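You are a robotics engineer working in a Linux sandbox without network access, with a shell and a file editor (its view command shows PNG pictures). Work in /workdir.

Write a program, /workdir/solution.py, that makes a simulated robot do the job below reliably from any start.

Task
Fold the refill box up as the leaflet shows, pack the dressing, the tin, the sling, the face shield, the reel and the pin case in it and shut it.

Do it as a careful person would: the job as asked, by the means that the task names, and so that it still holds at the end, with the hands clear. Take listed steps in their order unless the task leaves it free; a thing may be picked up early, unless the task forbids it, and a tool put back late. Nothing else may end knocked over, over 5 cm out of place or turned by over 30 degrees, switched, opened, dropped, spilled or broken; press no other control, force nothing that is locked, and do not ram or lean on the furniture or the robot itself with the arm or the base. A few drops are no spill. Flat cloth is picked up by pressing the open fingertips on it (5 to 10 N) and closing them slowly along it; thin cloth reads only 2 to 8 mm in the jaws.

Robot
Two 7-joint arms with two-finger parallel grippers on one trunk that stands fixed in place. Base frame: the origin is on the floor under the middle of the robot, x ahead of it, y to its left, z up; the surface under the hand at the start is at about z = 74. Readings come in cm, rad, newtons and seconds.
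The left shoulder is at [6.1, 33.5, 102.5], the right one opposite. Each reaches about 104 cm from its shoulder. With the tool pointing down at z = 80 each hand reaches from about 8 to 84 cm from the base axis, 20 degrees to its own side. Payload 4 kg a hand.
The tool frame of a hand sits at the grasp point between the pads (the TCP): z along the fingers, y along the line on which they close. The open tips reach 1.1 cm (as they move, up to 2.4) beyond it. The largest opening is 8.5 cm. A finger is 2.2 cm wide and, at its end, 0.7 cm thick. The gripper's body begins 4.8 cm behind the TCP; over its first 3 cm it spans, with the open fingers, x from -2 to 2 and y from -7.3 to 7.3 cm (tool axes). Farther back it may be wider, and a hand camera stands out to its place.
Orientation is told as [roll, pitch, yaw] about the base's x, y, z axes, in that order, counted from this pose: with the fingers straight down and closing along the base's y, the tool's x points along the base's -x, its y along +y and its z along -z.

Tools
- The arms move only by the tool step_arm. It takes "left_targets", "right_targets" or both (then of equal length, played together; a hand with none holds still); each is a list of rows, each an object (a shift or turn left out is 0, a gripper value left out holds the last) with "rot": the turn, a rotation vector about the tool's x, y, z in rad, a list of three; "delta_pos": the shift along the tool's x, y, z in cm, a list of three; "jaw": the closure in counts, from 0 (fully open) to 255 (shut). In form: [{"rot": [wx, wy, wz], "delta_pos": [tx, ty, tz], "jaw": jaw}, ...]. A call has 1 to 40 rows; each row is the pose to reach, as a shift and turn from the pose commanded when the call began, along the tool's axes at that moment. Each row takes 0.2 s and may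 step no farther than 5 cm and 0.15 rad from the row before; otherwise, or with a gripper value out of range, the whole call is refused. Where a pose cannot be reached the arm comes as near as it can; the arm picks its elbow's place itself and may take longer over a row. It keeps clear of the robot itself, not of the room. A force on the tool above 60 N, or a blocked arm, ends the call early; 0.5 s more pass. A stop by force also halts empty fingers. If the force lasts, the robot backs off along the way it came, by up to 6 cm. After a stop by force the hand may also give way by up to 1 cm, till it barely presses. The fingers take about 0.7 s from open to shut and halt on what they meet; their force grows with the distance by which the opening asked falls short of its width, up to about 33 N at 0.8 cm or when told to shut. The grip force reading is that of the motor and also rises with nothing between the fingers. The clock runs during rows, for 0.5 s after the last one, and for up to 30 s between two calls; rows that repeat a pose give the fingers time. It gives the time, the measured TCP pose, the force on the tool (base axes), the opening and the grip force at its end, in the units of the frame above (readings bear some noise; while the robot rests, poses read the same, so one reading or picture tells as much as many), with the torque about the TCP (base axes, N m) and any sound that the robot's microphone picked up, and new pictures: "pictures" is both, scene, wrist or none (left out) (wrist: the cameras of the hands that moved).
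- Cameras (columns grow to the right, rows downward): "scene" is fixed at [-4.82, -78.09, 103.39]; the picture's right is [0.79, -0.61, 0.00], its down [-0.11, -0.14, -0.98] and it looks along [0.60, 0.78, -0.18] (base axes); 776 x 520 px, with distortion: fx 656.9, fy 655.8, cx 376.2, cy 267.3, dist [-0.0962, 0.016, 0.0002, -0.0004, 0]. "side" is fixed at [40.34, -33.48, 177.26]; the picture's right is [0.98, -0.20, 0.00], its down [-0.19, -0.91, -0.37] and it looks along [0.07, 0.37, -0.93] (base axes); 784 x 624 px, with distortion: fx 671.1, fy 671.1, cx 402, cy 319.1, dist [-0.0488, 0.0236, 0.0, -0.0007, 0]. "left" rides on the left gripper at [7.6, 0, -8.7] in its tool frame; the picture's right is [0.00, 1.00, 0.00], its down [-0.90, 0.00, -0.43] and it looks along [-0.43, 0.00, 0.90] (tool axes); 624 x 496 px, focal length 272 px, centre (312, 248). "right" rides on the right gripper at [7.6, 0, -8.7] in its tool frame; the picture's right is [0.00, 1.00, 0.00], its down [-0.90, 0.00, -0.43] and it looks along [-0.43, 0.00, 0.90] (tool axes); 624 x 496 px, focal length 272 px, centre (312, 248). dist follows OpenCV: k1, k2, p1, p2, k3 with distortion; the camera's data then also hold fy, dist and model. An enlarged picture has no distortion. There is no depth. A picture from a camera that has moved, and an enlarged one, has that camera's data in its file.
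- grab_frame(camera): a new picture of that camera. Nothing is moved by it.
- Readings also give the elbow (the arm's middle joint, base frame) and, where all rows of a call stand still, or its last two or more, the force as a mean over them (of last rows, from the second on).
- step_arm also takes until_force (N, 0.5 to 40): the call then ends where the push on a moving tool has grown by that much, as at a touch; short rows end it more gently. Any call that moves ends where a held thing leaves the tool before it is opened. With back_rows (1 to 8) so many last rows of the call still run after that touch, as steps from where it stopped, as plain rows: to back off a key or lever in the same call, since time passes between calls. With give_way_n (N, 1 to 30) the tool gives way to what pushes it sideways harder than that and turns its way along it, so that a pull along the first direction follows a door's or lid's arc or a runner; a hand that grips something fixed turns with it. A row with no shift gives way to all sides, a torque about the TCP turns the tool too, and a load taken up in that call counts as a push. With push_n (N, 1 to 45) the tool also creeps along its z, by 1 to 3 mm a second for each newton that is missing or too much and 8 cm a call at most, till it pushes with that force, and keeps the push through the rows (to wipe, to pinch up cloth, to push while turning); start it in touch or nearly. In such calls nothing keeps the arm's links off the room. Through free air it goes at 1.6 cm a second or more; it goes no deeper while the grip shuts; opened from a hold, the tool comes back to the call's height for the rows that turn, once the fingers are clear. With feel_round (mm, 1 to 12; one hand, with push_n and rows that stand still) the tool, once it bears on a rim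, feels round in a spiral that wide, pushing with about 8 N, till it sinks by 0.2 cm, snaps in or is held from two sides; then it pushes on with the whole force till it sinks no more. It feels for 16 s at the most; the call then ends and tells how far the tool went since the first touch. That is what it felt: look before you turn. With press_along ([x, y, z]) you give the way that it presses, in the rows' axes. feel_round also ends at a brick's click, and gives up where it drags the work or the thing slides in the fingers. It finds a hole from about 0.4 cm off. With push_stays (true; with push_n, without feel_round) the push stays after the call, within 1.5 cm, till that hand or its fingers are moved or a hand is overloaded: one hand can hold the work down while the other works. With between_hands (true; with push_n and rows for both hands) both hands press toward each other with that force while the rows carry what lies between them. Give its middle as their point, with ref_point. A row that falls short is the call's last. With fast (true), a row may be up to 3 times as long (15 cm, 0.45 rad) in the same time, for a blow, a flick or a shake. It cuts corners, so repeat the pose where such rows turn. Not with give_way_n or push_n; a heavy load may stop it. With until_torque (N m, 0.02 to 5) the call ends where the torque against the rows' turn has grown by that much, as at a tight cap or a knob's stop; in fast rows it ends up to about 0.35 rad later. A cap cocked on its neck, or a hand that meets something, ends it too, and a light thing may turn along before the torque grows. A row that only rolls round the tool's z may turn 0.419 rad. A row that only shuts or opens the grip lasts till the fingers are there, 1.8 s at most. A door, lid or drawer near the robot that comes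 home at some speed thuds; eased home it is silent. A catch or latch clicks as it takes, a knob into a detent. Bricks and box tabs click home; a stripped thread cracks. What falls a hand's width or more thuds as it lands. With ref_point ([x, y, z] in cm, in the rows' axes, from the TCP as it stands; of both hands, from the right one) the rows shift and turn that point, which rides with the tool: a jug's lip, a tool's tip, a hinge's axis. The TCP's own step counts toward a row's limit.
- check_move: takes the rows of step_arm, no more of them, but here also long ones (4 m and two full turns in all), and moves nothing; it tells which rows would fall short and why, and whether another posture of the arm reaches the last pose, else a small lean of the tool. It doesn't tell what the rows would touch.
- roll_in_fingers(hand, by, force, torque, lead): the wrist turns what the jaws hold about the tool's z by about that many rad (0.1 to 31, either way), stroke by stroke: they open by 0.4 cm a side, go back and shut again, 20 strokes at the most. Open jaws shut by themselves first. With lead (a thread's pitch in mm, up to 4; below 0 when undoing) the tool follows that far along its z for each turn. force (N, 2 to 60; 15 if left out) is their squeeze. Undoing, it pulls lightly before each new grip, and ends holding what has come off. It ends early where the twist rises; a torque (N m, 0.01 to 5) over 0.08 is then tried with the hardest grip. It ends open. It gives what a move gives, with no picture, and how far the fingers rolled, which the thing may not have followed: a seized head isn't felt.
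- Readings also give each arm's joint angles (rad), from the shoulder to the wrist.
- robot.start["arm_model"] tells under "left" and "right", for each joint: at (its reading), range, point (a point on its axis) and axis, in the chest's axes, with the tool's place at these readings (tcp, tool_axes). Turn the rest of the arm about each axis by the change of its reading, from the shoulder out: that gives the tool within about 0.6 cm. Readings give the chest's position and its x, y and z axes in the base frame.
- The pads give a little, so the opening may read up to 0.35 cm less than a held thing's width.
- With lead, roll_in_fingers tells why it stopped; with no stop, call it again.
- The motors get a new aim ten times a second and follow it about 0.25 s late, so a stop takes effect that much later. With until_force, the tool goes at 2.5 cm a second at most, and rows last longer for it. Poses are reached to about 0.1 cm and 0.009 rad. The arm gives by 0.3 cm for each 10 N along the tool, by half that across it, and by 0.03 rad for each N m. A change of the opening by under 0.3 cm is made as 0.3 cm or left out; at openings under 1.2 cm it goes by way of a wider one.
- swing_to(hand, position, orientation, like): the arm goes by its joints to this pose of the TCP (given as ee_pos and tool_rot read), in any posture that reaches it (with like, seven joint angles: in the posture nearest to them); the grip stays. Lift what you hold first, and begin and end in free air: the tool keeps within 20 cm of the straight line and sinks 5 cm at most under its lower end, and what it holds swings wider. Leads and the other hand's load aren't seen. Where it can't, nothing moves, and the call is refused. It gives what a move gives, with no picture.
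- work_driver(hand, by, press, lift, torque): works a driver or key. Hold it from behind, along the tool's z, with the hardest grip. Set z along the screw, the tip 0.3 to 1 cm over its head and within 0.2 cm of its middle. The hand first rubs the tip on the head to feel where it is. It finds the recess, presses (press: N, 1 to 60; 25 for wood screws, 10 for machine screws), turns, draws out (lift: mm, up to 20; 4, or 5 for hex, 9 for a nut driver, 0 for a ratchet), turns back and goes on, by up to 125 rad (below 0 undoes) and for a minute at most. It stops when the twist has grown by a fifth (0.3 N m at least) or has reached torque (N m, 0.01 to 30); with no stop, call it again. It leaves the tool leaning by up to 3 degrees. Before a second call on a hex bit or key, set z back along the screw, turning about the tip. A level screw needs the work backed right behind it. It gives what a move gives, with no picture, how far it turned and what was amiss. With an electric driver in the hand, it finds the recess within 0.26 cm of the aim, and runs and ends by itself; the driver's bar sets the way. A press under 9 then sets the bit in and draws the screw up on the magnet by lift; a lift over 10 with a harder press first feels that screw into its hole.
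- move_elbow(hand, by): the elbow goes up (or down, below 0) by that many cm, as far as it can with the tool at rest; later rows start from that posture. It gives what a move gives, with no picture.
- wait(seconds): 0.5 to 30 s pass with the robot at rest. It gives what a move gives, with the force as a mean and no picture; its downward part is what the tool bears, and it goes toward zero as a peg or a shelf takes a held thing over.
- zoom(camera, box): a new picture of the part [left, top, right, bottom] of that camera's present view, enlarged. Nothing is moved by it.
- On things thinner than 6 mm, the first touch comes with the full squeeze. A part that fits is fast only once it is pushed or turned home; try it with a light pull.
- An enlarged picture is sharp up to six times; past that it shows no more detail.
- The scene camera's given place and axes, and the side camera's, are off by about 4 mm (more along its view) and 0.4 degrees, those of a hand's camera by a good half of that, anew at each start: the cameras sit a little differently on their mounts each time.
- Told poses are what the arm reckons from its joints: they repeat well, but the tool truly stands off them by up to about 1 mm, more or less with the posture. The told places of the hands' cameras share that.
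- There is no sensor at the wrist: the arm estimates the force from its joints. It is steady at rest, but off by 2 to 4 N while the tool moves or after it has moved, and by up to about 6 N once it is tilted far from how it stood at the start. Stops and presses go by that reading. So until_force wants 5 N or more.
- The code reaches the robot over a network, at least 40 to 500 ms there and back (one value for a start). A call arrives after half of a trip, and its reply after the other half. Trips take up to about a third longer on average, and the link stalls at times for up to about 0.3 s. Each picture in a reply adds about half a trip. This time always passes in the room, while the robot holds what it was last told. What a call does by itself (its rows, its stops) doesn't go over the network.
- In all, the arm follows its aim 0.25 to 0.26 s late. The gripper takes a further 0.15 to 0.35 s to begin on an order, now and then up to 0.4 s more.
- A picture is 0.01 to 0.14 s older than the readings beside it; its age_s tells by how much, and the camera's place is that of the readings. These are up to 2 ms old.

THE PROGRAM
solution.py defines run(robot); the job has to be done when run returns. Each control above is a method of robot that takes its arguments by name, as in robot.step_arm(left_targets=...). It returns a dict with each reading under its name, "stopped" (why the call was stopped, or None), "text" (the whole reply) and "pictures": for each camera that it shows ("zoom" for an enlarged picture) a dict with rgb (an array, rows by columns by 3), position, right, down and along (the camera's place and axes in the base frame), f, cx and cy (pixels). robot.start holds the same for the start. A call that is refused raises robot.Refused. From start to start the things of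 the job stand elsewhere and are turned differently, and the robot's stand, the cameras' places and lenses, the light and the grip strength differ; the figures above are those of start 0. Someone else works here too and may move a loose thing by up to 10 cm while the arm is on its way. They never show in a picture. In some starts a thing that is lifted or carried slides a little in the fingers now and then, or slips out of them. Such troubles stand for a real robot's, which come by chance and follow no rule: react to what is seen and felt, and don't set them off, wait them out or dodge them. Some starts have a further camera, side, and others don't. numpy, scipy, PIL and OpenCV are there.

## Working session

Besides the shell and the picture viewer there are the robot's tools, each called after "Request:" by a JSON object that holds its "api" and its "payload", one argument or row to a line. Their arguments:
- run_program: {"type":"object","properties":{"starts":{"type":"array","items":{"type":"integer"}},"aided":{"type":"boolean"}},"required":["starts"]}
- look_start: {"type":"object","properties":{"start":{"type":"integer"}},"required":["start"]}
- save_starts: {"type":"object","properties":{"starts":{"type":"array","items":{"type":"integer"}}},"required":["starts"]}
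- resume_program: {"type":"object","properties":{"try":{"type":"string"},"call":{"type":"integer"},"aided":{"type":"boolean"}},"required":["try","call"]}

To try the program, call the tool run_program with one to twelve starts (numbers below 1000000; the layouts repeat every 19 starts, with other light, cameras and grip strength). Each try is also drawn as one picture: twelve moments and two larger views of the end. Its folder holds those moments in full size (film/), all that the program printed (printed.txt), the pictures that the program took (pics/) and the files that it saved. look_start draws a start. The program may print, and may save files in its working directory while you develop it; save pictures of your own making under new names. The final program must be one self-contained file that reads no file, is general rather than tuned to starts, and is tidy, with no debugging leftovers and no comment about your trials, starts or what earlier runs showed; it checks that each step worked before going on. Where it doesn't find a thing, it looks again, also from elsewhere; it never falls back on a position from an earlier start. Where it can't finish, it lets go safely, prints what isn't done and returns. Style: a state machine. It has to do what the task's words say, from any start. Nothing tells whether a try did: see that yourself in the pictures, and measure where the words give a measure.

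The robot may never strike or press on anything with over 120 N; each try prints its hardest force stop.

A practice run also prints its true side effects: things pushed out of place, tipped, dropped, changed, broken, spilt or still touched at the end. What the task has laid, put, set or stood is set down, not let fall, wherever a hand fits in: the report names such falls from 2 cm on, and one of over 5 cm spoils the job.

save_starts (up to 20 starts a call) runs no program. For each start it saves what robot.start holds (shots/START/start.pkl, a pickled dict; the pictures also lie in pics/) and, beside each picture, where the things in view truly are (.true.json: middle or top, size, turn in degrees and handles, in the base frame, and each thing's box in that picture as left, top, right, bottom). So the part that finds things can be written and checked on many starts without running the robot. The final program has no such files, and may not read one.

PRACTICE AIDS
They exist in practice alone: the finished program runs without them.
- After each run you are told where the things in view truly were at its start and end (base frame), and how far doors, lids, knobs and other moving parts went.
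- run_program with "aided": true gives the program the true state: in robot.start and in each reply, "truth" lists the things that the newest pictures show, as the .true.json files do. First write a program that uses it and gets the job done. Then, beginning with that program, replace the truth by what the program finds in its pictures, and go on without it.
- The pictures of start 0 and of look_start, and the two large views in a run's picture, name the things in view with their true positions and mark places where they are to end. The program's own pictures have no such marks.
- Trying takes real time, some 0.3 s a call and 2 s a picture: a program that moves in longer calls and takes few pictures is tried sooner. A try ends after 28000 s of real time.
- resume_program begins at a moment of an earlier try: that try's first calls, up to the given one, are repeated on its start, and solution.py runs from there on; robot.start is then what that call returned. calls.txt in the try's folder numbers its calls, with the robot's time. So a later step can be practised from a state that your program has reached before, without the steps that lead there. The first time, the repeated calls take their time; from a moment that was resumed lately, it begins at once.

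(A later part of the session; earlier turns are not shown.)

```bash
cd /workdir && cat dev/src/e_job.py
```

```text
# ---------------------------------------------------------------- the job

HOLDS = {            # the point of the box that is pressed, the way the wrist leans, the lean, the opening, the force
    'floor by right': ((-2, -2.3, CARD), (-0.6, -0.8), 30, 6, 34),
    'floor by left': ((3.4, 5.4, CARD), (0.4, 1), 30, 5, 34),
    'near floor by right': ((-7, -1.3, CARD), (-1, -0.3), 20, 5, 34),
    'lid by right': ((0, 14.1, CARD), (0, -1), 34, 5, 34),
    'front wall by right': ((0, -7.45, 5.3), (0, -1), 50, 4, 15)}
ERECT = {'front wall': 89.5, 'wall top': 88, 'inner wall': 92, 'near side': 89, 'far side': 89}
GRIP_HEIGHT, CARRY_HEIGHT, FINGER_ROOM = 1.05, 6.2, 0.55
WALLS = ('near side', 'far side', 'front wall', 'wall top', 'inner wall')
COVER = ('back wall', 'lid', 'flap')
RETRIES = {          # after a mishap in a state: the panels that may stand otherwise, and the state to go on from
    'crease_ears': (tuple(name for name in PANELS if name.endswith('ear')), 'crease_ears'),
    'crease_inner_wall': (WALLS[2:], 'crease_inner_wall'),
    'raise_front_wall': (WALLS[2:], 'raise_front_wall'),
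    'raise_near_side': (WALLS[:1], 'raise_near_side'),
    **dict.fromkeys(('stand_walls', 'roll_inner_wall', 'press_tabs'), (WALLS, 'stand_walls')),
    'crease_wings': (('near wing', 'far wing'), 'crease_wings'),
    'crease_flap': (COVER, 'crease_flap'),
    'raise_back_wall': (COVER, 'raise_back_wall'),
    **dict.fromkeys(('pick', 'move_aside', 'put', 'check_contents'), (COVER[:2], 'pick')),
    **dict.fromkeys(('tip_lid', 'tuck_flap', 'check_lid'), (COVER, 'tip_lid'))}
MOST_TRIES = 8


class Job:
    """The state machine: each state does one step, checks it and names the next state."""

    def __init__(self, robot):
        self.robot = robot
        readings = dict(robot.start)
        self.left, self.right = Hand(robot, readings, 'left'), Hand(robot, readings, 'right')
        self.left.other, self.right.other = self.right, self.left
        self.camera_errors, self.casts = {'left': [], 'right': []}, {'left': [], 'right': []}
        self.angles, self.angles_before = dict.fromkeys(PANELS, 0), {}
        self.box = self.spot = self.table = self.held = None
        self.things, self.packed, self.carried = {}, set(), None
        self.mishaps, self.picks, self.failed = collections.Counter(), collections.Counter(), None

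    def step(self, state):
        """Run one state and tell the next."""
        self.angles_before.setdefault(state, dict(self.angles))
        try:
            return getattr(self, state)()
        except (Trouble, self.robot.Refused) as trouble:
            print(f'{state}: {trouble}')
            self.mishaps[state] += 1
            self.failed = self.failed if state == 'recover' else state
            return 'recover' if self.mishaps[state] < MOST_TRIES else 'give_up'

    # ------------------------------------------------------------ looking

    def picture(self, hand):
        time.sleep(0.2)
        picture = self.robot.grab_frame(camera=hand.side)['pictures'][hand.side]
        errors, casts = self.camera_errors[hand.side], self.casts[hand.side]
        centres, radii = hand.other.balls()
        if self.carried:
            centres, radii = np.vstack([centres, hand.pose.tips()]), np.r_[radii, 3.2]
        view = View(picture, np.median(errors or [np.zeros(4)], axis=0)).read_colours((centres, radii), casts)
        casts.append(view.cast)
        if len(errors) < 7 and hand.opening > OPEN - 0.1:
            error = camera_error(picture, hand.measured())
            view.place(error)
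            if view.plain_behind(hand.measured()):
                errors.append(error)
            view.place(np.median(errors or [np.zeros(4)], axis=0))
        return view

    def overlook(self, place, height):
        """A picture of a place from above, taken by the hand on that side from as near as it reaches."""
        hand = self.left if place[1] > 14 else self.right
        toward = (hand.arm.shoulder - place) * vec(1, 1, 0)
        short = unit(toward) * max(0, np.linalg.norm(toward) - 66)
        self.make_room(hand, place)
        hand.travel([Pose(place + short + height * UP, TOOL_DOWN, OPEN)], height=height)
        return self.picture(hand)

    def look(self, hand, *free):
        """Bring the box's frame, and the angles of the named panels, up to date from where the hand is."""
        self.locate([self.picture(hand)], free)
        if self.held and np.linalg.norm(self.box.to_base(self.held[2]) - self.held[1].measured().tips()) > 3:
            raise Trouble('the box is not under the holding hand')

    def locate(self, views, free=(), guesses=()):
        """Fit the box where it was, else round about, else wherever it lies. Its angles may also be near one of the guesses."""
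        def here(_):
            return [self.box]

        def round_about(angles):
            places = [self.box.origin + 6 * heading(way) for way in range(0, 360, 60)]
            return [fit_box(views, Frame(x, y, self.box.yaw), angles)[0] for x, y, _ in places]

        def anywhere(angles):
            return [fit_box(views, search_box(views, angles), angles)[0]]

        for starts in (here, round_about, anywhere) if self.box else (anywhere,):
            fits = [fit_box(views, start, guess, free) for guess in (self.angles, *guesses) for start in starts(guess)]
            (share, in_sight), frame, angles = max(((agreement(views, *fit), *fit) for fit in fits), key=lambda fit: fit[0])
            stayed = self.box and self.box.distance(frame) < 1 and not guesses
            if (share > 0.82 and in_sight > 150) if stayed else (share > 0.93 and in_sight > 350):
                self.box, self.angles = frame, angles
                return
        raise Trouble('the box is not to be seen as it should be')

    def expect(self, hand, name, usual, least):
        """Look whether a panel has stayed folded by the least angle. Near its usual angle, that one is the surer."""
        self.angles[name] = usual
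        self.look(hand, name)
        if self.angles[name] < least:
            raise Trouble(f'the {name} stands at {self.angles[name]:.0f} degrees')
        if abs(self.angles[name] - usual) < 8:
            self.angles[name] = usual

    # ------------------------------------------------------------ holding and sliding

    def park(self, hand, *places):
        """Take a hand to its own side, clear of the box and of these places."""
        s = 1 if hand is self.left else -1
        aside = max(s * place[1] for place in (self.box.origin, *places)) + 26 if self.box else 32
        rest = vec(44, s * min(aside, 52), TABLE + 23)
        if np.linalg.norm(hand.pose.p - rest) > 3:
            hand.travel([Pose(rest, TOOL_DOWN, OPEN)], height=18)
            hand.straighten()

    def make_room(self, hand, place):
        """Park the other hand, unless it is clear of the box and of this place already."""
        s = 1 if hand is self.right else -1
        if min(s * (hand.other.pose.p[1] - y) for y in (place[1], self.box.y)) < 24:
            self.park(hand.other, place)

    def let_go(self):
        if self.held:
            self.held[1].release()
            self.held = None

    def hold(self, name):
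        """Have one hand press the box down on the table, unless it does so already."""
        if self.held and self.held[0] == name:
            return
        hand = self.left if name.endswith('left') else self.right
        self.let_go()
        self.park(hand.other)
        point, toward, lean, width, force = HOLDS[name]

        def above(height, width):
            return camera_up(*self.box.place([edge_at(vec(*point) + height * UP, vec(*toward, 0), lean, width)]))

        while lean < 44 and hand.arm.stretch(above(11, OPEN)) > 71:        # a greater lean reaches farther
            lean += 2
        hand.travel([above(max(4, 11 - point[2]), OPEN), above(0, width)], either_way=False)
        known = self.box
        self.look(hand)
        if point[2] > CARD and known.distance(self.box) < 1:               # from here the wall shows only its shaded face
            self.box = known
        hand.follow([above(1.2, width)])
        self.touch(hand, point[2])
        self.held = name, hand, vec(*point)
        hand.bear(force)

    def touch(self, hand, height):
        """Lower the hand until its lowest fingertip meets the box, which should be at this height."""
        touched = hand.feel(-3 * UP, 6)
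        pose = hand.measured()
        lowest = pose.tips()[2] - 1.1 * abs(pose.R[2, 0]) - pose.width / 2 * abs(pose.R[2, 1])
        if not touched or abs(lowest - TABLE - height) > 0.7:
            raise Trouble(f'the {hand.side} hand does not find the box under it')

    def slide(self, goal, points):
        """Press fingertips on these points of the box, by hand, and slide it over the table to the goal."""
        def tracks():
            route = self.table.route(footprint(self.angles), self.box, goal)
            return {hand: np.array([f.to_base(vec(*point, CARD)) for f in route]) for hand, point in points.items()}

        self.let_go()
        poses = {}
        for hand, track in tracks().items():
            toward = (hand.arm.shoulder - track) * vec(1, 1, 0)
            lean = np.clip(2 * (np.linalg.norm(toward, axis=1).max() - 64), 6, 40)
            pose = camera_up(edge_at(track[0], toward.mean(0), lean, 0))
            hand.travel([pose.shifted(11 * UP).opened(OPEN)] + [pose.shifted(p - track[0]) for p in track[::3]], either_way=lean < 15)
            poses[hand] = hand.alike(pose).shifted(-track[0])
        self.locate([self.picture(hand) for hand in points])
        paths = tracks()
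        for hand, track in paths.items():
            hand.follow([poses[hand].shifted(track[0] + 1.2 * UP)])
        for hand in paths:
            self.touch(hand, CARD)
        for hand, track in paths.items():
            lead = track[-1] + 0.7 * unit(track[-1] - track[-2])       # the arm trails by its give
            paths[hand] = [hand.pose.shifted(p - track[0] - 0.7 * UP) for p in (track[0], *track, lead, lead)]
        move_together(paths)
        move_together({hand: [hand.pose.shifted(z * UP).opened(OPEN * (z > 2)) for z in (1, 4, 7, 10, 12, 12)] for hand in paths})
        self.box = goal
        self.locate([self.picture(hand) for hand in points])

    def move_box(self, goal, slack, choices=(((0, 23), (0, 1)),)):
        """Bring the box to the goal, by the pair of points for the left and the right hand that suits them best."""
        def strain(pair):
            left, right = (np.array([f.to_base(vec(*point, 0)) for f in (self.box, goal)]) for point in pair)
            reach = np.linalg.norm([left - self.left.arm.shoulder, right - self.right.arm.shoulder] * vec(1, 1, 0), axis=2)
            return sum(np.maximum(excess, 0).sum() for excess in (
                reach - 64, 5 * (28 - reach), 5 * (self.table.edge + 3 - right[:, 0]), 2 * (right[:, 1] - left[:, 1] + 10)))

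        for _ in range(4):
            if self.box.distance(goal) > slack:
                self.slide(goal, dict(zip((self.left, self.right), min(choices, key=strain))))
        if self.box.distance(goal) > slack + 1:
            raise Trouble('the box does not follow the hands')
        self.spot = goal

    def free_spot(self, beside, least_y):
        """The best place for the box as it is folded now, with room for a finger at these points beside it."""
        return self.table.spot(np.vstack([footprint(self.angles), [(x, y, 0) for x, y in beside]]), least_y)

    # ------------------------------------------------------------ folding one panel

    def finger(self, hinge, out, x, z, width=OPEN):
        """The pose with the outer fingertip's inner edge x out from a hinge and z above the table."""
        return self.box.place([finger_at(hinge + out * x + UP * z, leaning(out, 4), out, width)])[0]

    def lift(self, hand, hinge, out, length, preload, angle, then=(), sink=0.005):
        """Lift a flat panel by its edge: a fingertip on the table presses the edge toward the hinge and rises.
        It stays under the edge's arc by the sink (cm a degree), and so keeps pressing toward the hinge.

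        Returns the finger's pose as a function of its place, corrected by what the touches told."""
        at = functools.partial(self.finger, hinge, out)
        hand.travel([at(length + 0.8, 12), at(length + 0.8, 1.2), *(at(*place) for place in then)])
        self.look(hand)
        hand.follow([at(length + 0.8, 7), at(length + 0.8, 1.2), at(length + 0.8, 1.2)])
        above, outward = hand.pose.p, self.box.axes @ out
        if not hand.feel(-2.2 * UP):
            raise Trouble('no table is felt beside the panel')
        floor = 1.22 + (hand.pose.p - above)[2]
        if abs(floor) > 0.6:
            raise Trouble('something lies in the way beside the panel')
        for more in (0, 3, 5):
            x, low = length - 0.085 * (preload + more), floor - 0.15 - more / 30
            hand.follow([at(length + 0.8, low), at(x, low), at(x, low)])
            for _ in range(2):
                missing = preload + more - hand.force @ outward
                if missing > 1.5:
                    x -= min(0.7, 0.12 * missing)
                    hand.follow([at(x, low)] * 2)
            moved = hand.measured().p - above
            edge, rise = 0.8 + moved @ outward, 1.22 + moved[2] - floor
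            push, down = hand.force @ outward, hand.force[2]
            if push > preload - 5 and abs(edge) < 1 and (rise < 0.15 or push > down + 7):
                hand.follow([at(x - length + length * cos(a), floor + length * sin(a) - a * sink)
                             for a in np.linspace(0, angle, int(angle / 11) + 2)[1:]])
                if angle > 60 or hand.force @ outward > 0.3 * preload:
                    return lambda x, z, width=OPEN: at(x + edge, z + floor, width)
            elif rise < 0.1:                                                # the edge stands off the table already
                return lambda x, z, width=OPEN: at(x, z + floor, width)
            hand.follow([hand.pose.shifted(UP), at(length + 1, 1.2 + (hand.pose.p - above)[2] + 1), at(length + 1, floor + 0.1)])
        raise Trouble('the fingertip slips off the edge of the panel')

    def raise_panel(self, hand, hinge, out, length, preload, angle, then, width=OPEN, first=40):
        """Lift a panel, get behind it, push it up to an angle and go on through the places that follow."""
        at = self.lift(hand, hinge, out, length, preload, first, then[-1:])
        back = [at(length * cos(first) + 1, length * sin(first)), at(length + 0.5, 1.2), at(length + 0.4, 0.1)]
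        up = [at(length * cos(a) - 0.7, max(0.1, length * sin(a) - 1), np.interp(a, [40, 85], [OPEN, width]))
              for a in np.arange(15, angle + 1, 11)]
        hand.follow(back)
        hand.follow(up + [at(*place) for place in then])
        return at

    def crease(self, hand, name, hinge, out, length, preload, dwell, usual):
< truncated lines 273-503 >
... > -5.9 and y.max() < 6.6

    def search(self, name):
        """Look for a thing from one place after another."""
        tray, box = self.table.tray, self.box.origin
        places = [tray + vec(*by, 0) for by in ((0, 0), (9, 5), (-9, -5), (0, -12))] + [box, (tray + box) / 2, box + vec(9, -6, 0)]
        for place in [self.things[name].origin] + places if name in self.things else places:
            with contextlib.suppress(Trouble):
                if name in self.spot_things(self.overlook(place, 21)):
                    return
        raise Trouble(f'the {name} is not found')

    def grip(self, frame, lean, width, height=0):
        """The pose that has a thing in this frame between the jaws, lifted by a height."""
        pose = tips_at(vec(0, 0, GRIP_HEIGHT + 1.1 * abs(sin(lean)) + height), leaning(EX, lean), EY, 4)
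        return frame.place([pose.opened(width)])[0]

    def clearance(self, name, points):
        """How far the points lie from the box's walls and from the things other than the named one."""
        gaps = [outside(points, frame, THINGS[other]) for other, frame in self.things.items() if other != name]
        return np.min(gaps + [np.abs(outside(points, self.box, INSIDE))], axis=0)

    def finger_room(self, name, frame, width):
        return self.clearance(name, frame.to_base(fingers_beside(width))).min()

    def roomiest(self, name, frame, reach):
        """The place for a thing, within this reach of the frame, that leaves enough room for it and for the fingers."""
        size = THINGS[name].size
        points = frame.to_base(np.vstack([rim(block(size)[[0, 2, 6, 4]]), fingers_beside(size[1])]))
        shifts = np.array(list(itertools.product(*[np.linspace(-reach, reach, 11)] * 2, [0])))
        room = np.minimum(self.clearance(name, points + shifts[:, None]), 0.7)
        best = shifts[np.argmax(room.min(1) + room.mean(1) - 0.1 * np.linalg.norm(shifts, axis=1))]
        return Frame(*(frame.origin + best)[:2], frame.yaw)

    def seat(self, name):
        return Frame(*self.box.to_base(THINGS[name].place)[:2], self.box.yaw)

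    def grasp(self, name):
        """The frame and the width at which to grip a thing: by its sides if the fingers fit there, else by its ends."""
        frame, (length, width, _) = self.things[name], THINGS[name].size
        ways = [(frame.yaw, width), (frame.yaw + 90, length)]
        if THINGS[name].round:
            ways = [(self.box.yaw + more, width) for more in (0, 30, -30, 60, -60, 90)]
        grasps = [(Frame(frame.x, frame.y, yaw), width) for yaw, width in ways]
        return max(grasps, key=lambda grasp: min(self.finger_room(name, *grasp), FINGER_ROOM))

    def porter(self, name, frame):
        """A hand, and a lean of it, that reaches both a thing in this frame and its place in the box."""
        for leans, hand in itertools.product(((0, 12, -12), (25, -25)), (self.right, self.left)):
            for lean in leans:
                if all(hand.reaches([self.grip(end, way, OPEN, height) for height in (0, 12)])
                       for end, way in ((frame, lean), (self.seat(name), -abs(lean)))):
                    return hand, lean
        raise Trouble(f'the {name} is out of reach')

    def settle(self, hand, goal, slack):
        """Lower the hand to a pose, or until it meets something no more than the slack above it."""
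        above = goal.p + slack * UP
        blocked = hand.feel(above - hand.pose.p, 10, carrying=bool(self.carried))
        if blocked or hand.feel(-slack * UP, 6) and hand.pose.p[2] > above[2] + 0.15:
            raise Trouble(f'the {hand.side} hand does not get down')

    def look_inside(self, hand):
        """A picture of the box, with the camera moved in between its sides, from where the card shows best."""
        x = self.box.to_local(hand.pose.p + hand.pose.R @ CAMERA)[0]
        inward = self.box.axes[:, 0] * (8 * np.sign(x) - x)
        if abs(x) > 9 and hand.arm.solve(hand.pose.shifted(1.3 * inward), hand.joints) is not None:
            hand.shift(inward, step=2.5, carrying=bool(self.carried))
        view = self.picture(hand)
        self.locate([view])
        return view

    def unhand(self, hand):
        """Open the fingers just enough to leave the thing, and rise to where it can be seen."""
        hand.follow([hand.pose.opened(hand.pose.width + 1)] * 4)
        self.carried = None
        hand.follow([hand.pose.shifted(6 * UP), hand.pose.shifted(12 * UP).opened(OPEN)])

    def pick(self):
        """Take the next thing that is not in the box yet. One that keeps failing waits for the others."""
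        name = min((name for name in THINGS if name not in self.packed), key=lambda name: self.picks[name] // 3, default=None)
        if name is None:
            return 'check_contents'
        if self.picks[name] > MOST_TRIES:
            return 'give_up'
        self.picks[name] += 1
        if name not in self.things:
            self.search(name)
        for _ in range(4):
            aim = self.grasp(name)[0]
            hand, lean = self.porter(name, aim)
            self.make_room(hand, aim.origin)
            hand.travel([self.grip(aim, lean, OPEN, 11), self.grip(aim, lean, OPEN)])
            if name not in self.spot_things(self.picture(hand)):
                self.search(name)
            elif np.linalg.norm(self.things[name].origin - aim.origin) < 1.5:
                break
        else:
            raise Trouble(f'the {name} does not lie still')
        frame, width = self.grasp(name)
        frame = Frame(frame.x, frame.y, aim.yaw + wrap(frame.yaw - aim.yaw, 180))
        opening = width + 2 * np.clip(self.finger_room(name, frame, width) - 0.5, 0.35, 0.85)
        hand.travel([self.grip(frame, lean, opening, 5.5), self.grip(frame, lean, opening)], height=9)
        self.settle(hand, self.grip(frame, lean, opening), 0.5)
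        self.carried = name, hand, lean, frame
        for less in (-0.15, 0.3, 0.7):          # a thing that is nearly square may lie the other way round
            hand.follow([hand.pose.opened(width - less)] * 4)
            if hand.grips:
                return 'put' if width == THINGS[name].size[1] else 'move_aside'
        raise Trouble(f'the {name} is not between the fingers')

    def move_aside(self):
        """Shift a thing that is held by its ends away from its neighbours, so that it can be taken by its sides."""
        name, hand = self.carried[:2]
        goal = self.roomiest(name, self.things[name], 2.5)
        hand.shift(0.3 * UP, carrying=True)
        hand.feel(goal.origin - self.things[name].origin, 10)
        hand.shift(-0.3 * UP)
        self.things[name] = goal
        self.unhand(hand)
        return 'pick'

    def put(self):
        """Set the carried thing down at its place in the box."""
        name, hand, lean, _ = self.carried

        def at(height):
            return self.grip(self.roomiest(name, self.seat(name), 0.8), -abs(lean), hand.pose.width, height)

        hand.shift(CARRY_HEIGHT * UP, step=2.5, carrying=True)
        hand.travel([at(CARRY_HEIGHT), at(0)], height=9, either_way=not lean, carrying=True)
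        self.look_inside(hand)
        hand.follow([at(CARRY_HEIGHT)], step=2.5, carrying=True)
        if not hand.grips:
            raise Trouble(f'the {name} has slipped from the fingers')
        self.settle(hand, at(-0.9), 1.7)
        self.things[name] = self.seat(name)
        self.packed.add(name)
        self.unhand(hand)
        if name not in self.spot_things(self.look_inside(hand)):
            self.search(name)
        astray = np.linalg.norm(self.things[name].origin - self.seat(name).origin) > 1.2 and self.picks[name] < 5
        if astray or not self.lies_packed(name):
            self.packed.remove(name)
        return 'pick'

    def check_contents(self):
        self.things = {name: self.seat(name) for name in THINGS}
        view = self.overlook(self.box.to_base(vec(-2, -4, 0)), 19)
        self.locate([view])
        for name in THINGS.keys() - self.spot_things(view).keys():
            self.search(name)
        self.packed = set(filter(self.lies_packed, THINGS))
        return 'tip_lid' if len(self.packed) == len(THINGS) else 'pick'

    # ------------------------------------------------------------ shutting

    def is_shut(self):
        return self.angles['back wall'] + self.angles['lid'] > 172

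    def cage(self, lean):
        """The pose with one finger behind the upright back wall; the other presses the lid down as the lean lessens."""
        return self.box.place([finger_at(vec(0, 7.87, 3.8), leaning(EY, lean), EY, OPEN)])[0]

    def tip_lid(self):
        """Push the lid up and over from behind, and end with the back wall and the lid between the open fingers."""
        left = self.left
        if self.is_shut():
            return 'check_lid'
        self.hold('front wall by right')

        def edge(wall, lid, radius, lean, roll=0):
            along, rear = leaning(EY, lean), vec(0, cos(lean), -sin(lean))
            point = on_lid(wall, lid, min(radius, 14.4), CARD / 2) + along * max(0, radius - 14.4) + 1.1 * rear
            return tips_at(point, along, EX * cos(roll) + rear * sin(roll), 0.6)

        def flat(lid, radius, lean):
            point = on_lid(90, lid, radius, CARD / 2) + 0.75 * vec(0, cos(lean), -sin(lean)) * (lid < 90 - lean)
            return finger_at(point, leaning(EY, lean), -EY, OPEN)

        up = [edge(*place) for place in ((22, 2, 16.8, 12), (38, 4, 16.8, 12), (55, 7, 16.6, 12), (72, 10, 12.5, 16),
                                         (88, 13, 11.5, 20), (90, 25, 10, 26))]
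        over = [edge(90, 30, 9.5, 28, 45), edge(90, 35, 9, 30, 90)]
        over += blend(over[-1], flat(40, 8.5, 33), 8) + [flat(52, 7.8, 35)]
        behind, up, over = (self.box.place(poses) for poses in ([edge(22, 0, 16.8, 12).shifted(1.5 * EY)], up, over))
        if self.angles['back wall'] + self.angles['lid'] > 52:             # the lid stands up already
            back = self.box.axes[:, 1]
            behind = [self.cage(15).shifted(back * (max(on_lid(self.angles['back wall'], self.angles['lid'], LID)[1], 12) + 4))]
            up, over = [self.cage(30).shifted(9 * back)], [self.cage(35).shifted(5 * back)]
        left.travel(behind + up + over + [self.cage(10)], height=26)
        left.follow(up, step=2)
        left.follow(over + [self.cage(35), self.cage(33)], step=1)
        if self.right.measured().p[2] < self.right.pose.p[2] - 0.7:
            raise Trouble('the box has slid from under the right hand')
        return 'tuck_flap'

    def tuck_flap(self):
        """The right fingertips steer the flap in behind the front wall while the left hand brings the lid down."""
        left, right = self.left, self.right

        def tips(y, z, lean=35):
            return self.box.place([tips_at(vec(0, y - 1.1 * cos(lean), z - 1.1 * sin(lean)), leaning(-EY, lean), EX, 4)])[0]

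        right.release(0.25)
        self.held = None
        right.follow([right.pose.shifted(-7 * right.pose.R[:, 2]), tips(-12, 12), tips(-8.2, 11)])
        right.follow([tips(-7.7, 9.3), tips(-7, 8.4), tips(-5.7, 7.8)], step=0.6)
        for lean, places in ((27.5, [(-5.9, 6.8), (-6, 6.5, 25)]), (22, [(-6.15, 6.5, 25)]), (19, [(-6.35, 6.5, 25)]), (16, [])):
            left.follow([self.cage(lean)], angle=0.04)
            if places:
                right.follow([tips(*place) for place in places], step=0.6, angle=0.06)
        right.follow([tips(-9, 7.5), tips(-16, 14)], step=2)
        left.follow([self.cage(9)] + [self.cage(7)] * 20, angle=0.04)
        left.follow([left.pose.shifted(self.box.axes @ vec(0, 0.5, z)) for z in (0.8, 1.8)], step=0.3)
        left.shift(12 * UP, step=2)
        return 'check_lid'

    def check_lid(self):
        self.angles.update(dict.fromkeys(COVER, 90))
        self.locate([self.overlook(self.box.to_base(vec(3, -5, 0)), 19)], COVER[:2])
        if not self.is_shut():
            raise Trouble('the lid is not shut')
        self.park(self.left)
        self.park(self.right)
        return None

    # ------------------------------------------------------------ after a mishap

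    def set_back(self):
        """If the carried thing is still between the fingers, set it down where it was taken, or else where the hand is."""
        name, hand, lean, frame = self.carried
        if hand.grips:
            with contextlib.suppress(Trouble, self.robot.Refused):
                if np.linalg.norm((hand.pose.p - frame.origin)[:2]) > 2:
                    hand.travel([self.grip(frame, lean, hand.pose.width, CARRY_HEIGHT)], height=9, carrying=True)
            hand.feel(UP * (TABLE + 1 - hand.pose.p[2]), 6)
        self.carried = None
        del self.things[name]

    def clear_hands(self):
        """Let go of everything and raise the hands; the one that holds the box down goes last."""
        for hand in (self.left, self.right):
            hand.pose = hand.pose if hand.bearing else hand.measured()
        with contextlib.suppress(Trouble, self.robot.Refused):
            if self.carried:
                self.set_back()
        for hand in sorted((self.left, self.right), key=lambda hand: bool(hand.bearing)):
            with contextlib.suppress(Trouble, self.robot.Refused):
                hand.release()
                if hand.pose.p[2] < TABLE + 15:
                    loose = hand.pose.opened(min(hand.opening + 1.2, OPEN))
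                    hand.follow([loose] * 3 + [loose.shifted(-3 * loose.R[:, 2]), loose.shifted(UP * (TABLE + 17 - loose.p[2]))], step=2)
        self.held = self.carried = None

    def recover(self):
        """Clear the hands, see from several places how the box stands now, and go on from the state that fits."""
        self.clear_hands()
        panels, state = RETRIES.get(self.failed, ((), self.failed))
        if state != 'survey':
            middle, views = self.box.to_base(vec(4, 4 if self.angles['back wall'] < 20 else -3, 25)), []
            self.park(self.right, middle - 7 * EY)
            for way in np.array([0, 120, 240]) + 40 * self.mishaps['recover']:
                with contextlib.suppress(Trouble):
                    self.left.travel([Pose(middle + 7 * heading(way), TOOL_DOWN, OPEN)], height=25)
                views.append(self.picture(self.left))
            self.locate(views, panels, [self.angles_before.get(state, self.angles)])
            if self.spot and self.angles['back wall'] < 20:
                self.move_box(self.spot, 3.5)
        self.mishaps['recover'] = 0
        return state

    def give_up(self):
        self.clear_hands()
        undone = ['folding the box up'] if self.angles['back wall'] < 20 else []
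        undone += [f'packing the {name}' for name in THINGS if name not in self.packed]
        print('Not done:', ', '.join(undone + ['shutting the box']))
        return None


def run(robot):
    job, state = Job(robot), 'survey'
    while state:
        state = job.step(state)
```

```bash
cd /workdir && cat dev/src/d_eyes.py; cat dev/v.py; cat dev/lib.py
```

```text
# ---------------------------------------------------------------- seeing

FINGERS_ROW = 288    # the fingers reach up to this row of a hand camera's picture
CARD_TINT = 0.04     # how much redder the card is than the table, as log(red / green)


def blurred(image, sigma):
    return cv2.GaussianBlur(image, (0, 0), sigma)


def grown(mask, radius):
    disc = cv2.getStructuringElement(cv2.MORPH_ELLIPSE, (2 * abs(radius) + 1,) * 2)
    return (cv2.dilate if radius > 0 else cv2.erode)(mask.astype(np.uint8), disc) > 0


def climb(score, values, steps, halvings):
    """Raise the score by trying a step up and down in each value, with ever smaller steps."""
    values, steps = np.array(values, float), np.array(steps, float)
    best = score(values)
    for _ in range(halvings + 1):
        for _ in range(12):
            before = best
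            for move in np.vstack([np.diag(steps), -np.diag(steps)]):
                while (tried := score(values + move)) > best:
                    best, values = tried, values + move
            if best == before:
                break
        steps /= 2
    return values, best


class View:
    """A picture from a hand camera, with the camera's place."""

    def __init__(self, picture, error=np.zeros(4)):
        self.rgb = picture['rgb']
        self.f, self.centre = picture['f'], vec(picture['cx'], picture['cy']) - 0.5
        self.told = picture['position'], np.column_stack([picture['right'], picture['down'], picture['along']])
        self.place(error)

    def place(self, error):
        position, axes = self.told
        self.position, self.axes = position + axes @ error[:3], axes @ yawed(error[3])

    def project(self, points):
        local = (points - self.position) @ self.axes
        return self.centre + self.f * local[..., :2] / np.maximum(local[..., 2:], 1)

    def back_project(self, pixels, height):
        rays = np.concatenate([(pixels - self.centre) / self.f, np.ones_like(pixels[..., :1])], -1) @ self.axes.T
        return self.position + rays * (TABLE + height - self.position[2]) / np.minimum(rays[..., 2:], -0.05)

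    def sample(self, image, points):
        pixels = self.project(points)
        return ndimage.map_coordinates(image, [pixels[..., 1], pixels[..., 0]], order=1)

    def cover(self, solids, scale=1):
        """Mask of what convex solids, given by their corners, cover in the picture."""
        mask = np.zeros(np.multiply(self.rgb.shape[:2], scale), np.uint8)
        for corners in solids:
            pixels = (np.clip(self.project(corners), -3000, 3000) + 0.5) * scale - 0.5
            cv2.fillConvexPoly(mask, cv2.convexHull(np.round(pixels * 16).astype(np.int32)), 1, shift=4)
        return mask

    def read_colours(self, balls, casts=()):
        """Tell card (1) from table and coloured things (-1), and from what the balls hide (0).

        casts tells how red the table has looked in this camera's earlier pictures."""
        levels = np.log(blurred(self.rgb.astype(np.float32), 1.2) + 1)
        light, red, blue = levels.mean(2), levels[..., 0] - levels[..., 1], levels[..., 2] - levels[..., 1]
        self.light = light - np.percentile(light[:len(light) // 2], 70)
        self.pixels = np.dstack(np.meshgrid(*map(np.arange, light.shape[::-1]))).astype(float)
        rays = self.back_project(self.pixels[::4, ::4], 0) - self.position
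        offsets = balls[0] - self.position
        nearest = np.maximum(rays @ offsets.T, 0) / np.linalg.norm(rays, axis=2, keepdims=True)
        hidden = ((offsets ** 2).sum(1) - nearest ** 2 < (balls[1] + 0.8) ** 2).any(2)
        self.hidden = cv2.resize(hidden.astype(np.float32), light.shape[::-1]) > 0
        plain = (self.light > -0.6) & ~self.hidden
        bins = np.arange(-0.3, 0.3, 0.002)
        counts = ndimage.gaussian_filter1d(np.histogram(blurred(red, 2)[plain], bins)[0] * 1.0, 2) ** 0.4
        apart = round(CARD_TINT / 0.002)
        pairs = counts[:-apart] * counts[apart:] - 0.5 * counts[apart // 2:-apart // 2] ** 2
        if len(casts) > 2:
            pairs[np.abs(bins[:len(pairs)] - np.median(casts)) > 0.007] = -np.inf
        self.cast = bins[pairs.argmax()] + 0.001
        self.red = red - self.cast
        self.blue = blue - np.median(blue[plain & (np.abs(self.red) < 0.015)])
        balanced = np.exp(np.dstack([self.red, 0 * light, self.blue])).astype(np.float32)
        self.hue, self.saturation = cv2.split(cv2.cvtColor(balanced, cv2.COLOR_RGB2HSV))[:2]
        self.coloured = grown(grown(np.hypot(self.red, self.blue) > 0.16, -3), 3) & (self.light > -1.6)
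        self.card = np.clip(2.5 * (self.red / CARD_TINT - 0.5), -1, 1)
        self.card[self.coloured & (np.abs(self.hue - 30) > 20)] = -1            # the card's cut edges are brown
        self.card[self.hidden | grown(grown((self.light < -0.85) & ~self.coloured, -3), 5)] = 0
        return self

    def plain_behind(self, pose):
        """Whether only light things without colour lie behind the open pads."""
        around = [(x, s * y, z) for s in (-1, 1) for x, y, z in ((1.5, 4.6, 1.8), (1.5, 3.7, 1.6), (0, 3.6, 1.1), (-1.3, 3.7, 1.1),
                                                                (-1.5, 3.7, 0), (-1.5, 3.8, -1.2))]
        points = pose.p + np.array(around) @ pose.R.T
        return not self.sample(np.float32(self.coloured | (self.light < -0.7)), points).any()


def camera_error(picture, pose):
    """How the camera sits off its told place (shift along its axes, roll), seen from the outline of the open pads."""
    edges, half = [], OPEN / 2
    for s in (-1, 1):
        for a, b, out in (((0.87, half + 0.15, 0), (0.87, half + 0.55, 0), UP),
                          ((0.6, half, 0), (-0.85, half, 0), -EY),
                          ((-1.06, half, -0.4), (-1.06, half, -3), -EY)):
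            line = np.linspace(a, b, 12) + UP * tip_reach(OPEN)
            edges.append(np.array([line + out * 0.05, line - out * 0.05]) * vec(1, s, 1))
    points, error = pose.p + np.concatenate(edges, 1) @ pose.R.T, np.zeros(4)
    for sigma in (4, 2, 1):
        grey = blurred(picture['rgb'].mean(2), sigma)
        level = grey.mean()

        def misfit(e):
            outside, inside = View(picture, e).sample(grey, points)
            return 0.004 * (e @ e) - np.mean(outside - inside) * sigma / level

        simplex = error + np.vstack([np.zeros(4), 0.1 * np.eye(4)])
        error = optimize.minimize(misfit, error, method='Nelder-Mead', options={'initial_simplex': simplex, 'xatol': 2e-3}).x
    return error


def fit_box(views, frame, angles, free=()):
    """The frame, and the angles of the free panels, with which the box's silhouette fits the views best."""
    evidence = [cv2.resize(view.card, None, fx=2, fy=2) for view in views]
    start = np.array([frame.x, frame.y, frame.yaw] + [angles[name] for name in free])
    spread = np.array([1, 1, 3] + [25] * len(free))
    fold = functools.lru_cache(64)(lambda values: folded({**angles, **dict(zip(free, values))}))

    def score(values):
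        if np.abs(values[3:] - 47).max(initial=0) > 50:
            return -np.inf
        place = Frame(*values[:3])
        solids = [place.to_base(corners) for corners in fold(tuple(values[3:]))]
        total = 0
        for view, card in zip(views, evidence):
            mask = view.cover(solids, 2)
            total += cv2.mean(card, mask)[0] * cv2.countNonZero(mask)
        return total / 4 - 12 * np.sqrt(0.01 + ((values - start) / spread) ** 2).sum()

    values = start
    for first in range(3, len(start) - (len(free) > 1)):        # panels are tried in pairs, as one may hang on the other
        choices = [[*range(0, 91, 15), value] for value in values[first:first + 2]]
        values = max((np.r_[values[:first], pair, values[first + 2:]] for pair in itertools.product(*choices)), key=score)
    values = climb(score, values, [0.4, 0.4, 1] + [8] * len(free), 4)[0]
    return Frame(*values[:3]), {**angles, **dict(zip(free, values[3:]))}


def agreement(views, frame, angles):
    """Share of the silhouette's rim that looks as it should, and how many pixels of it show clearly."""
    solids, right, seen = [frame.to_base(corners) for corners in folded(angles)], 0, 0
    for view in views:
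        mask, skip = view.cover(solids), round(90 / max(view.position[2] - TABLE, 15))
        card = blurred(view.card, 2) * (view.card != 0)
        for sign in (1, -1):
            ring = card[grown(mask, -sign * skip) ^ grown(mask, -sign * (skip + 3))]
            right += np.maximum(sign * ring, 0).sum()
            seen += np.abs(ring).sum()
    return right / max(seen, 1), seen / 6


def top_map(views, name, step):
    """A quantity of the views laid out on the table, as an array over x and y, with the places of its cells."""
    x, y = np.meshgrid(np.arange(5, 105, step), np.arange(-50, 80, step), indexing='ij')
    points = np.dstack([x, y, np.full_like(x, TABLE + CARD)])
    total, count = 0, 0
    for view in views:
        valid = view.sample((view.card != 0).astype(np.float32), points) > 0.9
        total = total + view.sample(getattr(view, name).astype(np.float32), points) * valid
        count = count + valid
    return (total / np.maximum(count, 1)).astype(np.float32), points


def search_box(views, angles):
    """A rough frame of the box, wherever it lies in the views."""
    step, half = 0.7, 52
    card, points = top_map(views, 'card', step)
    corners, best = folded(angles), (-np.inf,)
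    for yaw in range(-180, 180, 5):
        mask = np.zeros((2 * half + 1,) * 2, np.uint8)
        for panel in corners:
            cells = (panel @ yawed(yaw).T)[:, 1::-1] / step + half
            cv2.fillConvexPoly(mask, cv2.convexHull(np.round(cells).astype(np.int32)), 1)
        scores = cv2.filter2D(card, -1, np.float32(2 * mask) - grown(mask, 4) - 0.6 * grown(mask, -4).astype(np.float32),
                              borderType=cv2.BORDER_CONSTANT)
        at = np.unravel_index(scores.argmax(), scores.shape)
        best = max(best, (scores[at], *points[at][:2], yaw))
    return Frame(*best[1:])


def match_block(view, solid, pixels, rough):
    """Fit a block to pixels of its colour: they have to span its top, and may show on its sides."""
    def faces(values):
        corners = Frame(*values).to_base(solid)
        return corners, corners[1::2]

    def covered(values):
        return sum(np.count_nonzero(view.cover([corners])[pixels[:, 1], pixels[:, 0]]) for corners in faces(values))

    def likeness(values):
        whole, top = (cv2.convexHull(np.float32(view.project(corners))) for corners in faces(values))
        return (cv2.intersectConvexConvex(whole, blob)[0] / max(cv2.contourArea(blob), 1)
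                * cv2.intersectConvexConvex(top, blob)[0] / max(cv2.contourArea(top), 1))

    def best_fit(score, start, steps, halvings):
        return max((climb(score, start + more * UP, steps, halvings) for more in (0, 90)), key=lambda fit: fit[1])

    rough = best_fit(covered, rough, [0.6, 0.6, 8], 1)[0]
    own = pixels[grown(view.cover(faces(rough)), 3)[pixels[:, 1], pixels[:, 0]]]
    if len(own) < 0.6 * len(pixels):
        return None, 0
    blob = cv2.convexHull(np.float32(own))
    values, quality = best_fit(likeness, rough, [0.3, 0.3, 4], 3)
    return Frame(*values), quality * (len(own) > 0.25 * cv2.contourArea(blob))


def find_block(view, thing):
    """The frame of a coloured thing and how well it fits there, from 0 to 1."""
    spread, least = (9, 0.2) if thing.hue < 90 else (16, 0.12)          # shaded card has a warm hue too
    mask = (np.abs(wrap(view.hue - thing.hue)) < spread) & (view.saturation > least) & (view.light > -2) & ~view.hidden
    pixels = np.argwhere(grown(grown(mask, -1), 1))[:, ::-1]
    places = view.back_project(pixels * 1.0, CARD + thing.size[2])[:, :2]
    radius, best = np.hypot(*thing.size[:2]) / 2 + 0.9, (None, 0)
    left = np.linalg.norm(places - view.position[:2], axis=1) < 1.3 * (view.position[2] - TABLE)
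    for _ in range(3):
        if left.sum() < 40:
            break
        seeds = places[left][::left.sum() // 150 + 1]
        middle = seeds[(np.linalg.norm(seeds[:, None] - seeds, axis=2) < radius).sum(1).argmax()]
        for _ in range(3):
            near = left & (np.linalg.norm(places - middle, axis=1) < radius)
            middle, _, yaw = cv2.minAreaRect(np.float32(places[near]))
        left &= ~near
        best = max(best, match_block(view, block(thing.size), pixels[near], vec(*middle, yaw)), key=lambda found: found[1])
    return best


def find_reel(view, thing):
    """The frame of the white disc with the grey hub, and how clearly it shows, from 0 to 1."""
    step, height = 0.1, CARD + thing.size[2]
    reach = np.arange(-1, 1, step / (view.position[2] - TABLE)) * (view.position[2] - TABLE)
    middle = view.back_project(view.centre - vec(0, 70), height)
    points = middle + np.dstack([*np.meshgrid(reach, reach), np.zeros((len(reach),) * 2)])
    light, white = (view.sample(np.float32(image), points) for image in (view.light, (view.saturation < 0.15) & (view.card != 0)))
    across = np.arange(-27, 28) * step
    radius, sector = np.hypot(*np.meshgrid(across, across)), np.floor(np.arctan2(*np.meshgrid(across, across)) * 3 / np.pi) % 6

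    def mean(image, inner, outer, part=None):
        kernel = np.float32((radius >= inner) & (radius < outer) & (part is None or sector == part))
        return cv2.filter2D(image, -1, kernel / kernel.sum())

    rings = [mean(light, 0.9, 2, part) for part in range(6)]
    edge = np.min([ring - mean(light, 2.2, 2.7, part) for part, ring in enumerate(rings)], axis=0)
    hub = np.median(rings, axis=0) - mean(light, 0, 0.7)
    clear = np.minimum(np.minimum(edge, hub) / 0.15, 1) * (mean(white, 0, 2) > 0.85)
    best = np.where(clear > clear.max() - 0.2, edge + hub, -np.inf).argmax()
    return Frame(*points.reshape(-1, 3)[best, :2], 0), clear.max()


def find_thing(view, thing):
    """The frame of a thing in the view, or None."""
    frame, quality = (find_reel if thing.round else find_block)(view, thing)
    if quality > 0.8:
        pixels = view.project(frame.to_base(block(thing.size)))
        if (pixels > 5).all() and (pixels < 2 * view.centre - 5).all() and pixels[:, 1].max() < FINGERS_ROW:
            return frame


class Table:
    """The room on the table: its near edge, the leaflet's foot, and how far each place is from leaflet and tray."""
    STEP = 0.5

    def __init__(self, views, solids):
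        card, points = top_map(views, 'card', self.STEP)
        self.corner, x, y = points[0, 0, :2], points[..., 0], points[..., 1]
        box = np.zeros(card.shape, np.uint8)
        for corners in solids:
            cells = (corners[:, :2] - self.corner)[:, ::-1] / self.STEP
            cv2.fillConvexPoly(box, cv2.convexHull(np.round(cells).astype(np.int32)), 1)
        box = grown(box, 3)
        band = (y[0] > -10) & (y[0] < 45)
        bare = ((card < -0.4) | box)[:, band].mean(1)
        rise = np.median(np.abs(np.gradient(top_map(views, 'light', self.STEP)[0][:, band], axis=0)), axis=1)
        self.edge = x[:, 0][((bare < 0.7) | (rise > 0.06)) & (x[:, 0] < 45)].max(initial=15)
        coloured = (top_map(views, 'coloured', self.STEP)[0] > 0.4) & (x > self.edge) & (y > -45)
        tray = grown(grown(grown(coloured, 3), -5), 2)
        leaflet = grown(grown((card > 0) & ~box & ~tray & (x > self.edge + 40) & (y > -30) & (y < 60), -4), 4)
        self.leaflet = x[leaflet].min(initial=self.edge + 60)
        self.tray = points[tray].mean(0) if tray.any() else vec(45, -20, TABLE)
        self.distances = ndimage.distance_transform_edt(~(leaflet | tray)) * self.STEP

    def distance(self, points):
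        cells = np.moveaxis((points[..., :2] - self.corner) / self.STEP, -1, 0)
        return ndimage.map_coordinates(self.distances, cells, order=1, mode='nearest')

    def spot(self, outline, least_y):
        """The free place for this outline, with the lid to the left, that lies nearest to the right arm."""
        frames = [Frame(x, y, 0) for x in np.arange(max(47, self.edge + 18), self.leaflet - 20.5)
                  for y in np.arange(least_y, 40)]
        return min(frames, key=lambda f: f.y + 0.9 * f.x + 20 * max(0, 2 - self.distance(f.to_base(outline)).min()))

    def route(self, outline, start, goal):
        """Frames a short step apart that lead the outline from start to goal, past leaflet and tray."""
        middle = (outline.min(0) + outline.max(0)) / 2
        a, b = (vec(*f.to_base(middle)[:2], wrap(f.yaw)) for f in (start, goal))

        def frames(via):
            legs = [np.linspace(p, q, int(np.linalg.norm((q - p) * vec(1, 1, 0.3)) / 1.5) + 2)[1:] for p, q in ((a, via), (via, b))]
            return [Frame(*(place[:2] - (yawed(place[2]) @ middle)[:2]), place[2]) for place in np.vstack(legs)]

        def cost(route):
            room = self.distance(np.array([f.to_base(outline) for f in route])).min(1)
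            overhang = self.edge + 12 - np.array([f.x for f in route])
            return len(route) + 6 * np.maximum(3 - room, 0) @ np.maximum(3 - room, 0) + np.maximum(overhang, 0).sum()

        vias = [vec((a[0] + b[0]) / 2 + dx, (a[1] + b[1]) / 2 + dy, a[2] + (b[2] - a[2]) * share)
                for dx in range(-12, 13, 3) for dy in range(-3, 13, 3) for share in (0.1, 0.5, 0.9)]
        return [start] + min(map(frames, vias), key=cost)
exec(open('/workdir/dev/lib.py').read())
ims=[]
for f in sys.argv[1:]:
    v,d=load(f); b=Frame(*d['box']) if d['box'] else None
    a=overlay(v,[b.to_base(c) for c in folded(d['angles'])] if b else []); cv2.putText(a,f[5:],(3,14),0,.6,(0,0,255),1); ims.append(a)
sheet(ims,1 if len(ims)<3 else 2,1100 if len(ims)<3 else 800)
import glob
for f in sorted(glob.glob('/workdir/dev/src/[a-d]_*.py')): exec(compile(open(f).read(), f, 'exec'))
import pickle, json, sys
np.set_printoptions(precision=2, suppress=True, linewidth=200)
def truth0(k):
    d={}
    for f in sorted(glob.glob(f'/workdir/shots/{k}/pics/*.true.json')):
        for x in json.load(open(f))['things']: d[x['name']]=x
    return d
def overlay(v, solids=(), ch='card'):
    a=np.clip(v.rgb*200./np.percentile(v.rgb,90),0,255).astype('u1')[...,::-1].copy()
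    b=cv2.cvtColor(np.clip(getattr(v,ch)*120+128,0,255).astype('u1'),cv2.COLOR_GRAY2BGR)
    for s in solids:
        h=cv2.convexHull(np.round(np.clip(v.project(s),-3000,3000)*16).astype(np.int32))
        cv2.polylines(b,[h],True,(0,0,255),1,cv2.LINE_AA,4)
    return np.hstack([a,b])
def sheet(ims, cols, w, path='/workdir/tmp/a.png'):
    ims=[cv2.resize(i,(w,int(w*i.shape[0]/i.shape[1])),interpolation=cv2.INTER_AREA) for i in ims]
    while len(ims)%cols: ims.append(ims[0]*0)
    cv2.imwrite(path,np.vstack([np.hstack(ims[i:i+cols]) for i in range(0,len(ims),cols)]))
def load(f):
    d=pickle.load(open(f,'rb')); p=dict(d['picture']); p['rgb']=cv2.imdecode(p['rgb'],1)
    import os
    if 'casts' not in d:
        key=os.path.dirname(f),d['side']
        if key not in CASTS:
            CASTS[key]=[]
            for g in sorted(glob.glob(key[0]+'/v*.pkl')):
                e=pickle.load(open(g,'rb'))
                if e['side']==d['side'] and len(CASTS[key])<3: q=dict(e['picture']); q['rgb']=cv2.imdecode(q['rgb'],1); CASTS[key].append(View(q,e['error']).read_colours(e['balls']).cast)
        d['casts']=CASTS[key]
    return View(p,d['error']).read_colours(d['balls'],d['casts']),d
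CASTS={}
def bright(v): return np.clip(v.rgb*200./np.percentile(v.rgb,90),0,255).astype('u1')[...,::-1].copy()
def rawpic(f):
    j=json.load(open(f[:-4]+'.json')); p={k:np.array(v,float) if isinstance(v,list) else v for k,v in j.items()}; p['rgb']=cv2.imread(f)[...,::-1].copy(); return p
def campose(p,width=OPEN):
    C=np.column_stack([p['right'],p['down'],p['along']]); T=np.array([[0,1,0],[-0.9031,0,-0.4294],[-0.4294,0,0.9031]]).T
    R=Rotation.from_matrix(C@T.T).as_matrix(); return Pose(p['position']-R@vec(7.6,0,-8.7),R,width)
NOBALLS=(np.array([[0,0,500.]]),np.array([1.]))
def replay(d,upto=9999):
    """views of a clean run, with the cast history as the program had it"""
    casts={'left':[],'right':[]}; out={}
    for f in sorted(glob.glob(d+'/pics/*_left.png')+glob.glob(d+'/pics/*_right.png')):
        n=int(f.split('/')[-1][:3]); s=f.split('_')[-1][:-4]
        if n==0 or n>upto: continue
        v=View(rawpic(f)).read_colours(NOBALLS,casts[s]); casts[s].append(v.cast); v.side=s; v.file=f; out[n]=v
    return out
def OPENBOX():
    A=dict.fromkeys(PANELS,0); A.update({'front wall': 89.5, 'wall top': 88, 'inner wall': 92, 'near side': 89, 'far side': 89,'back wall':36.5,'flap':51,'near wing':93.5,'far wing':93.5}); A.update({n:88 for n in PANELS if n.endswith('ear')}); return A
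F=lambda fr: vec(fr.x,fr.y,fr.yaw)
```

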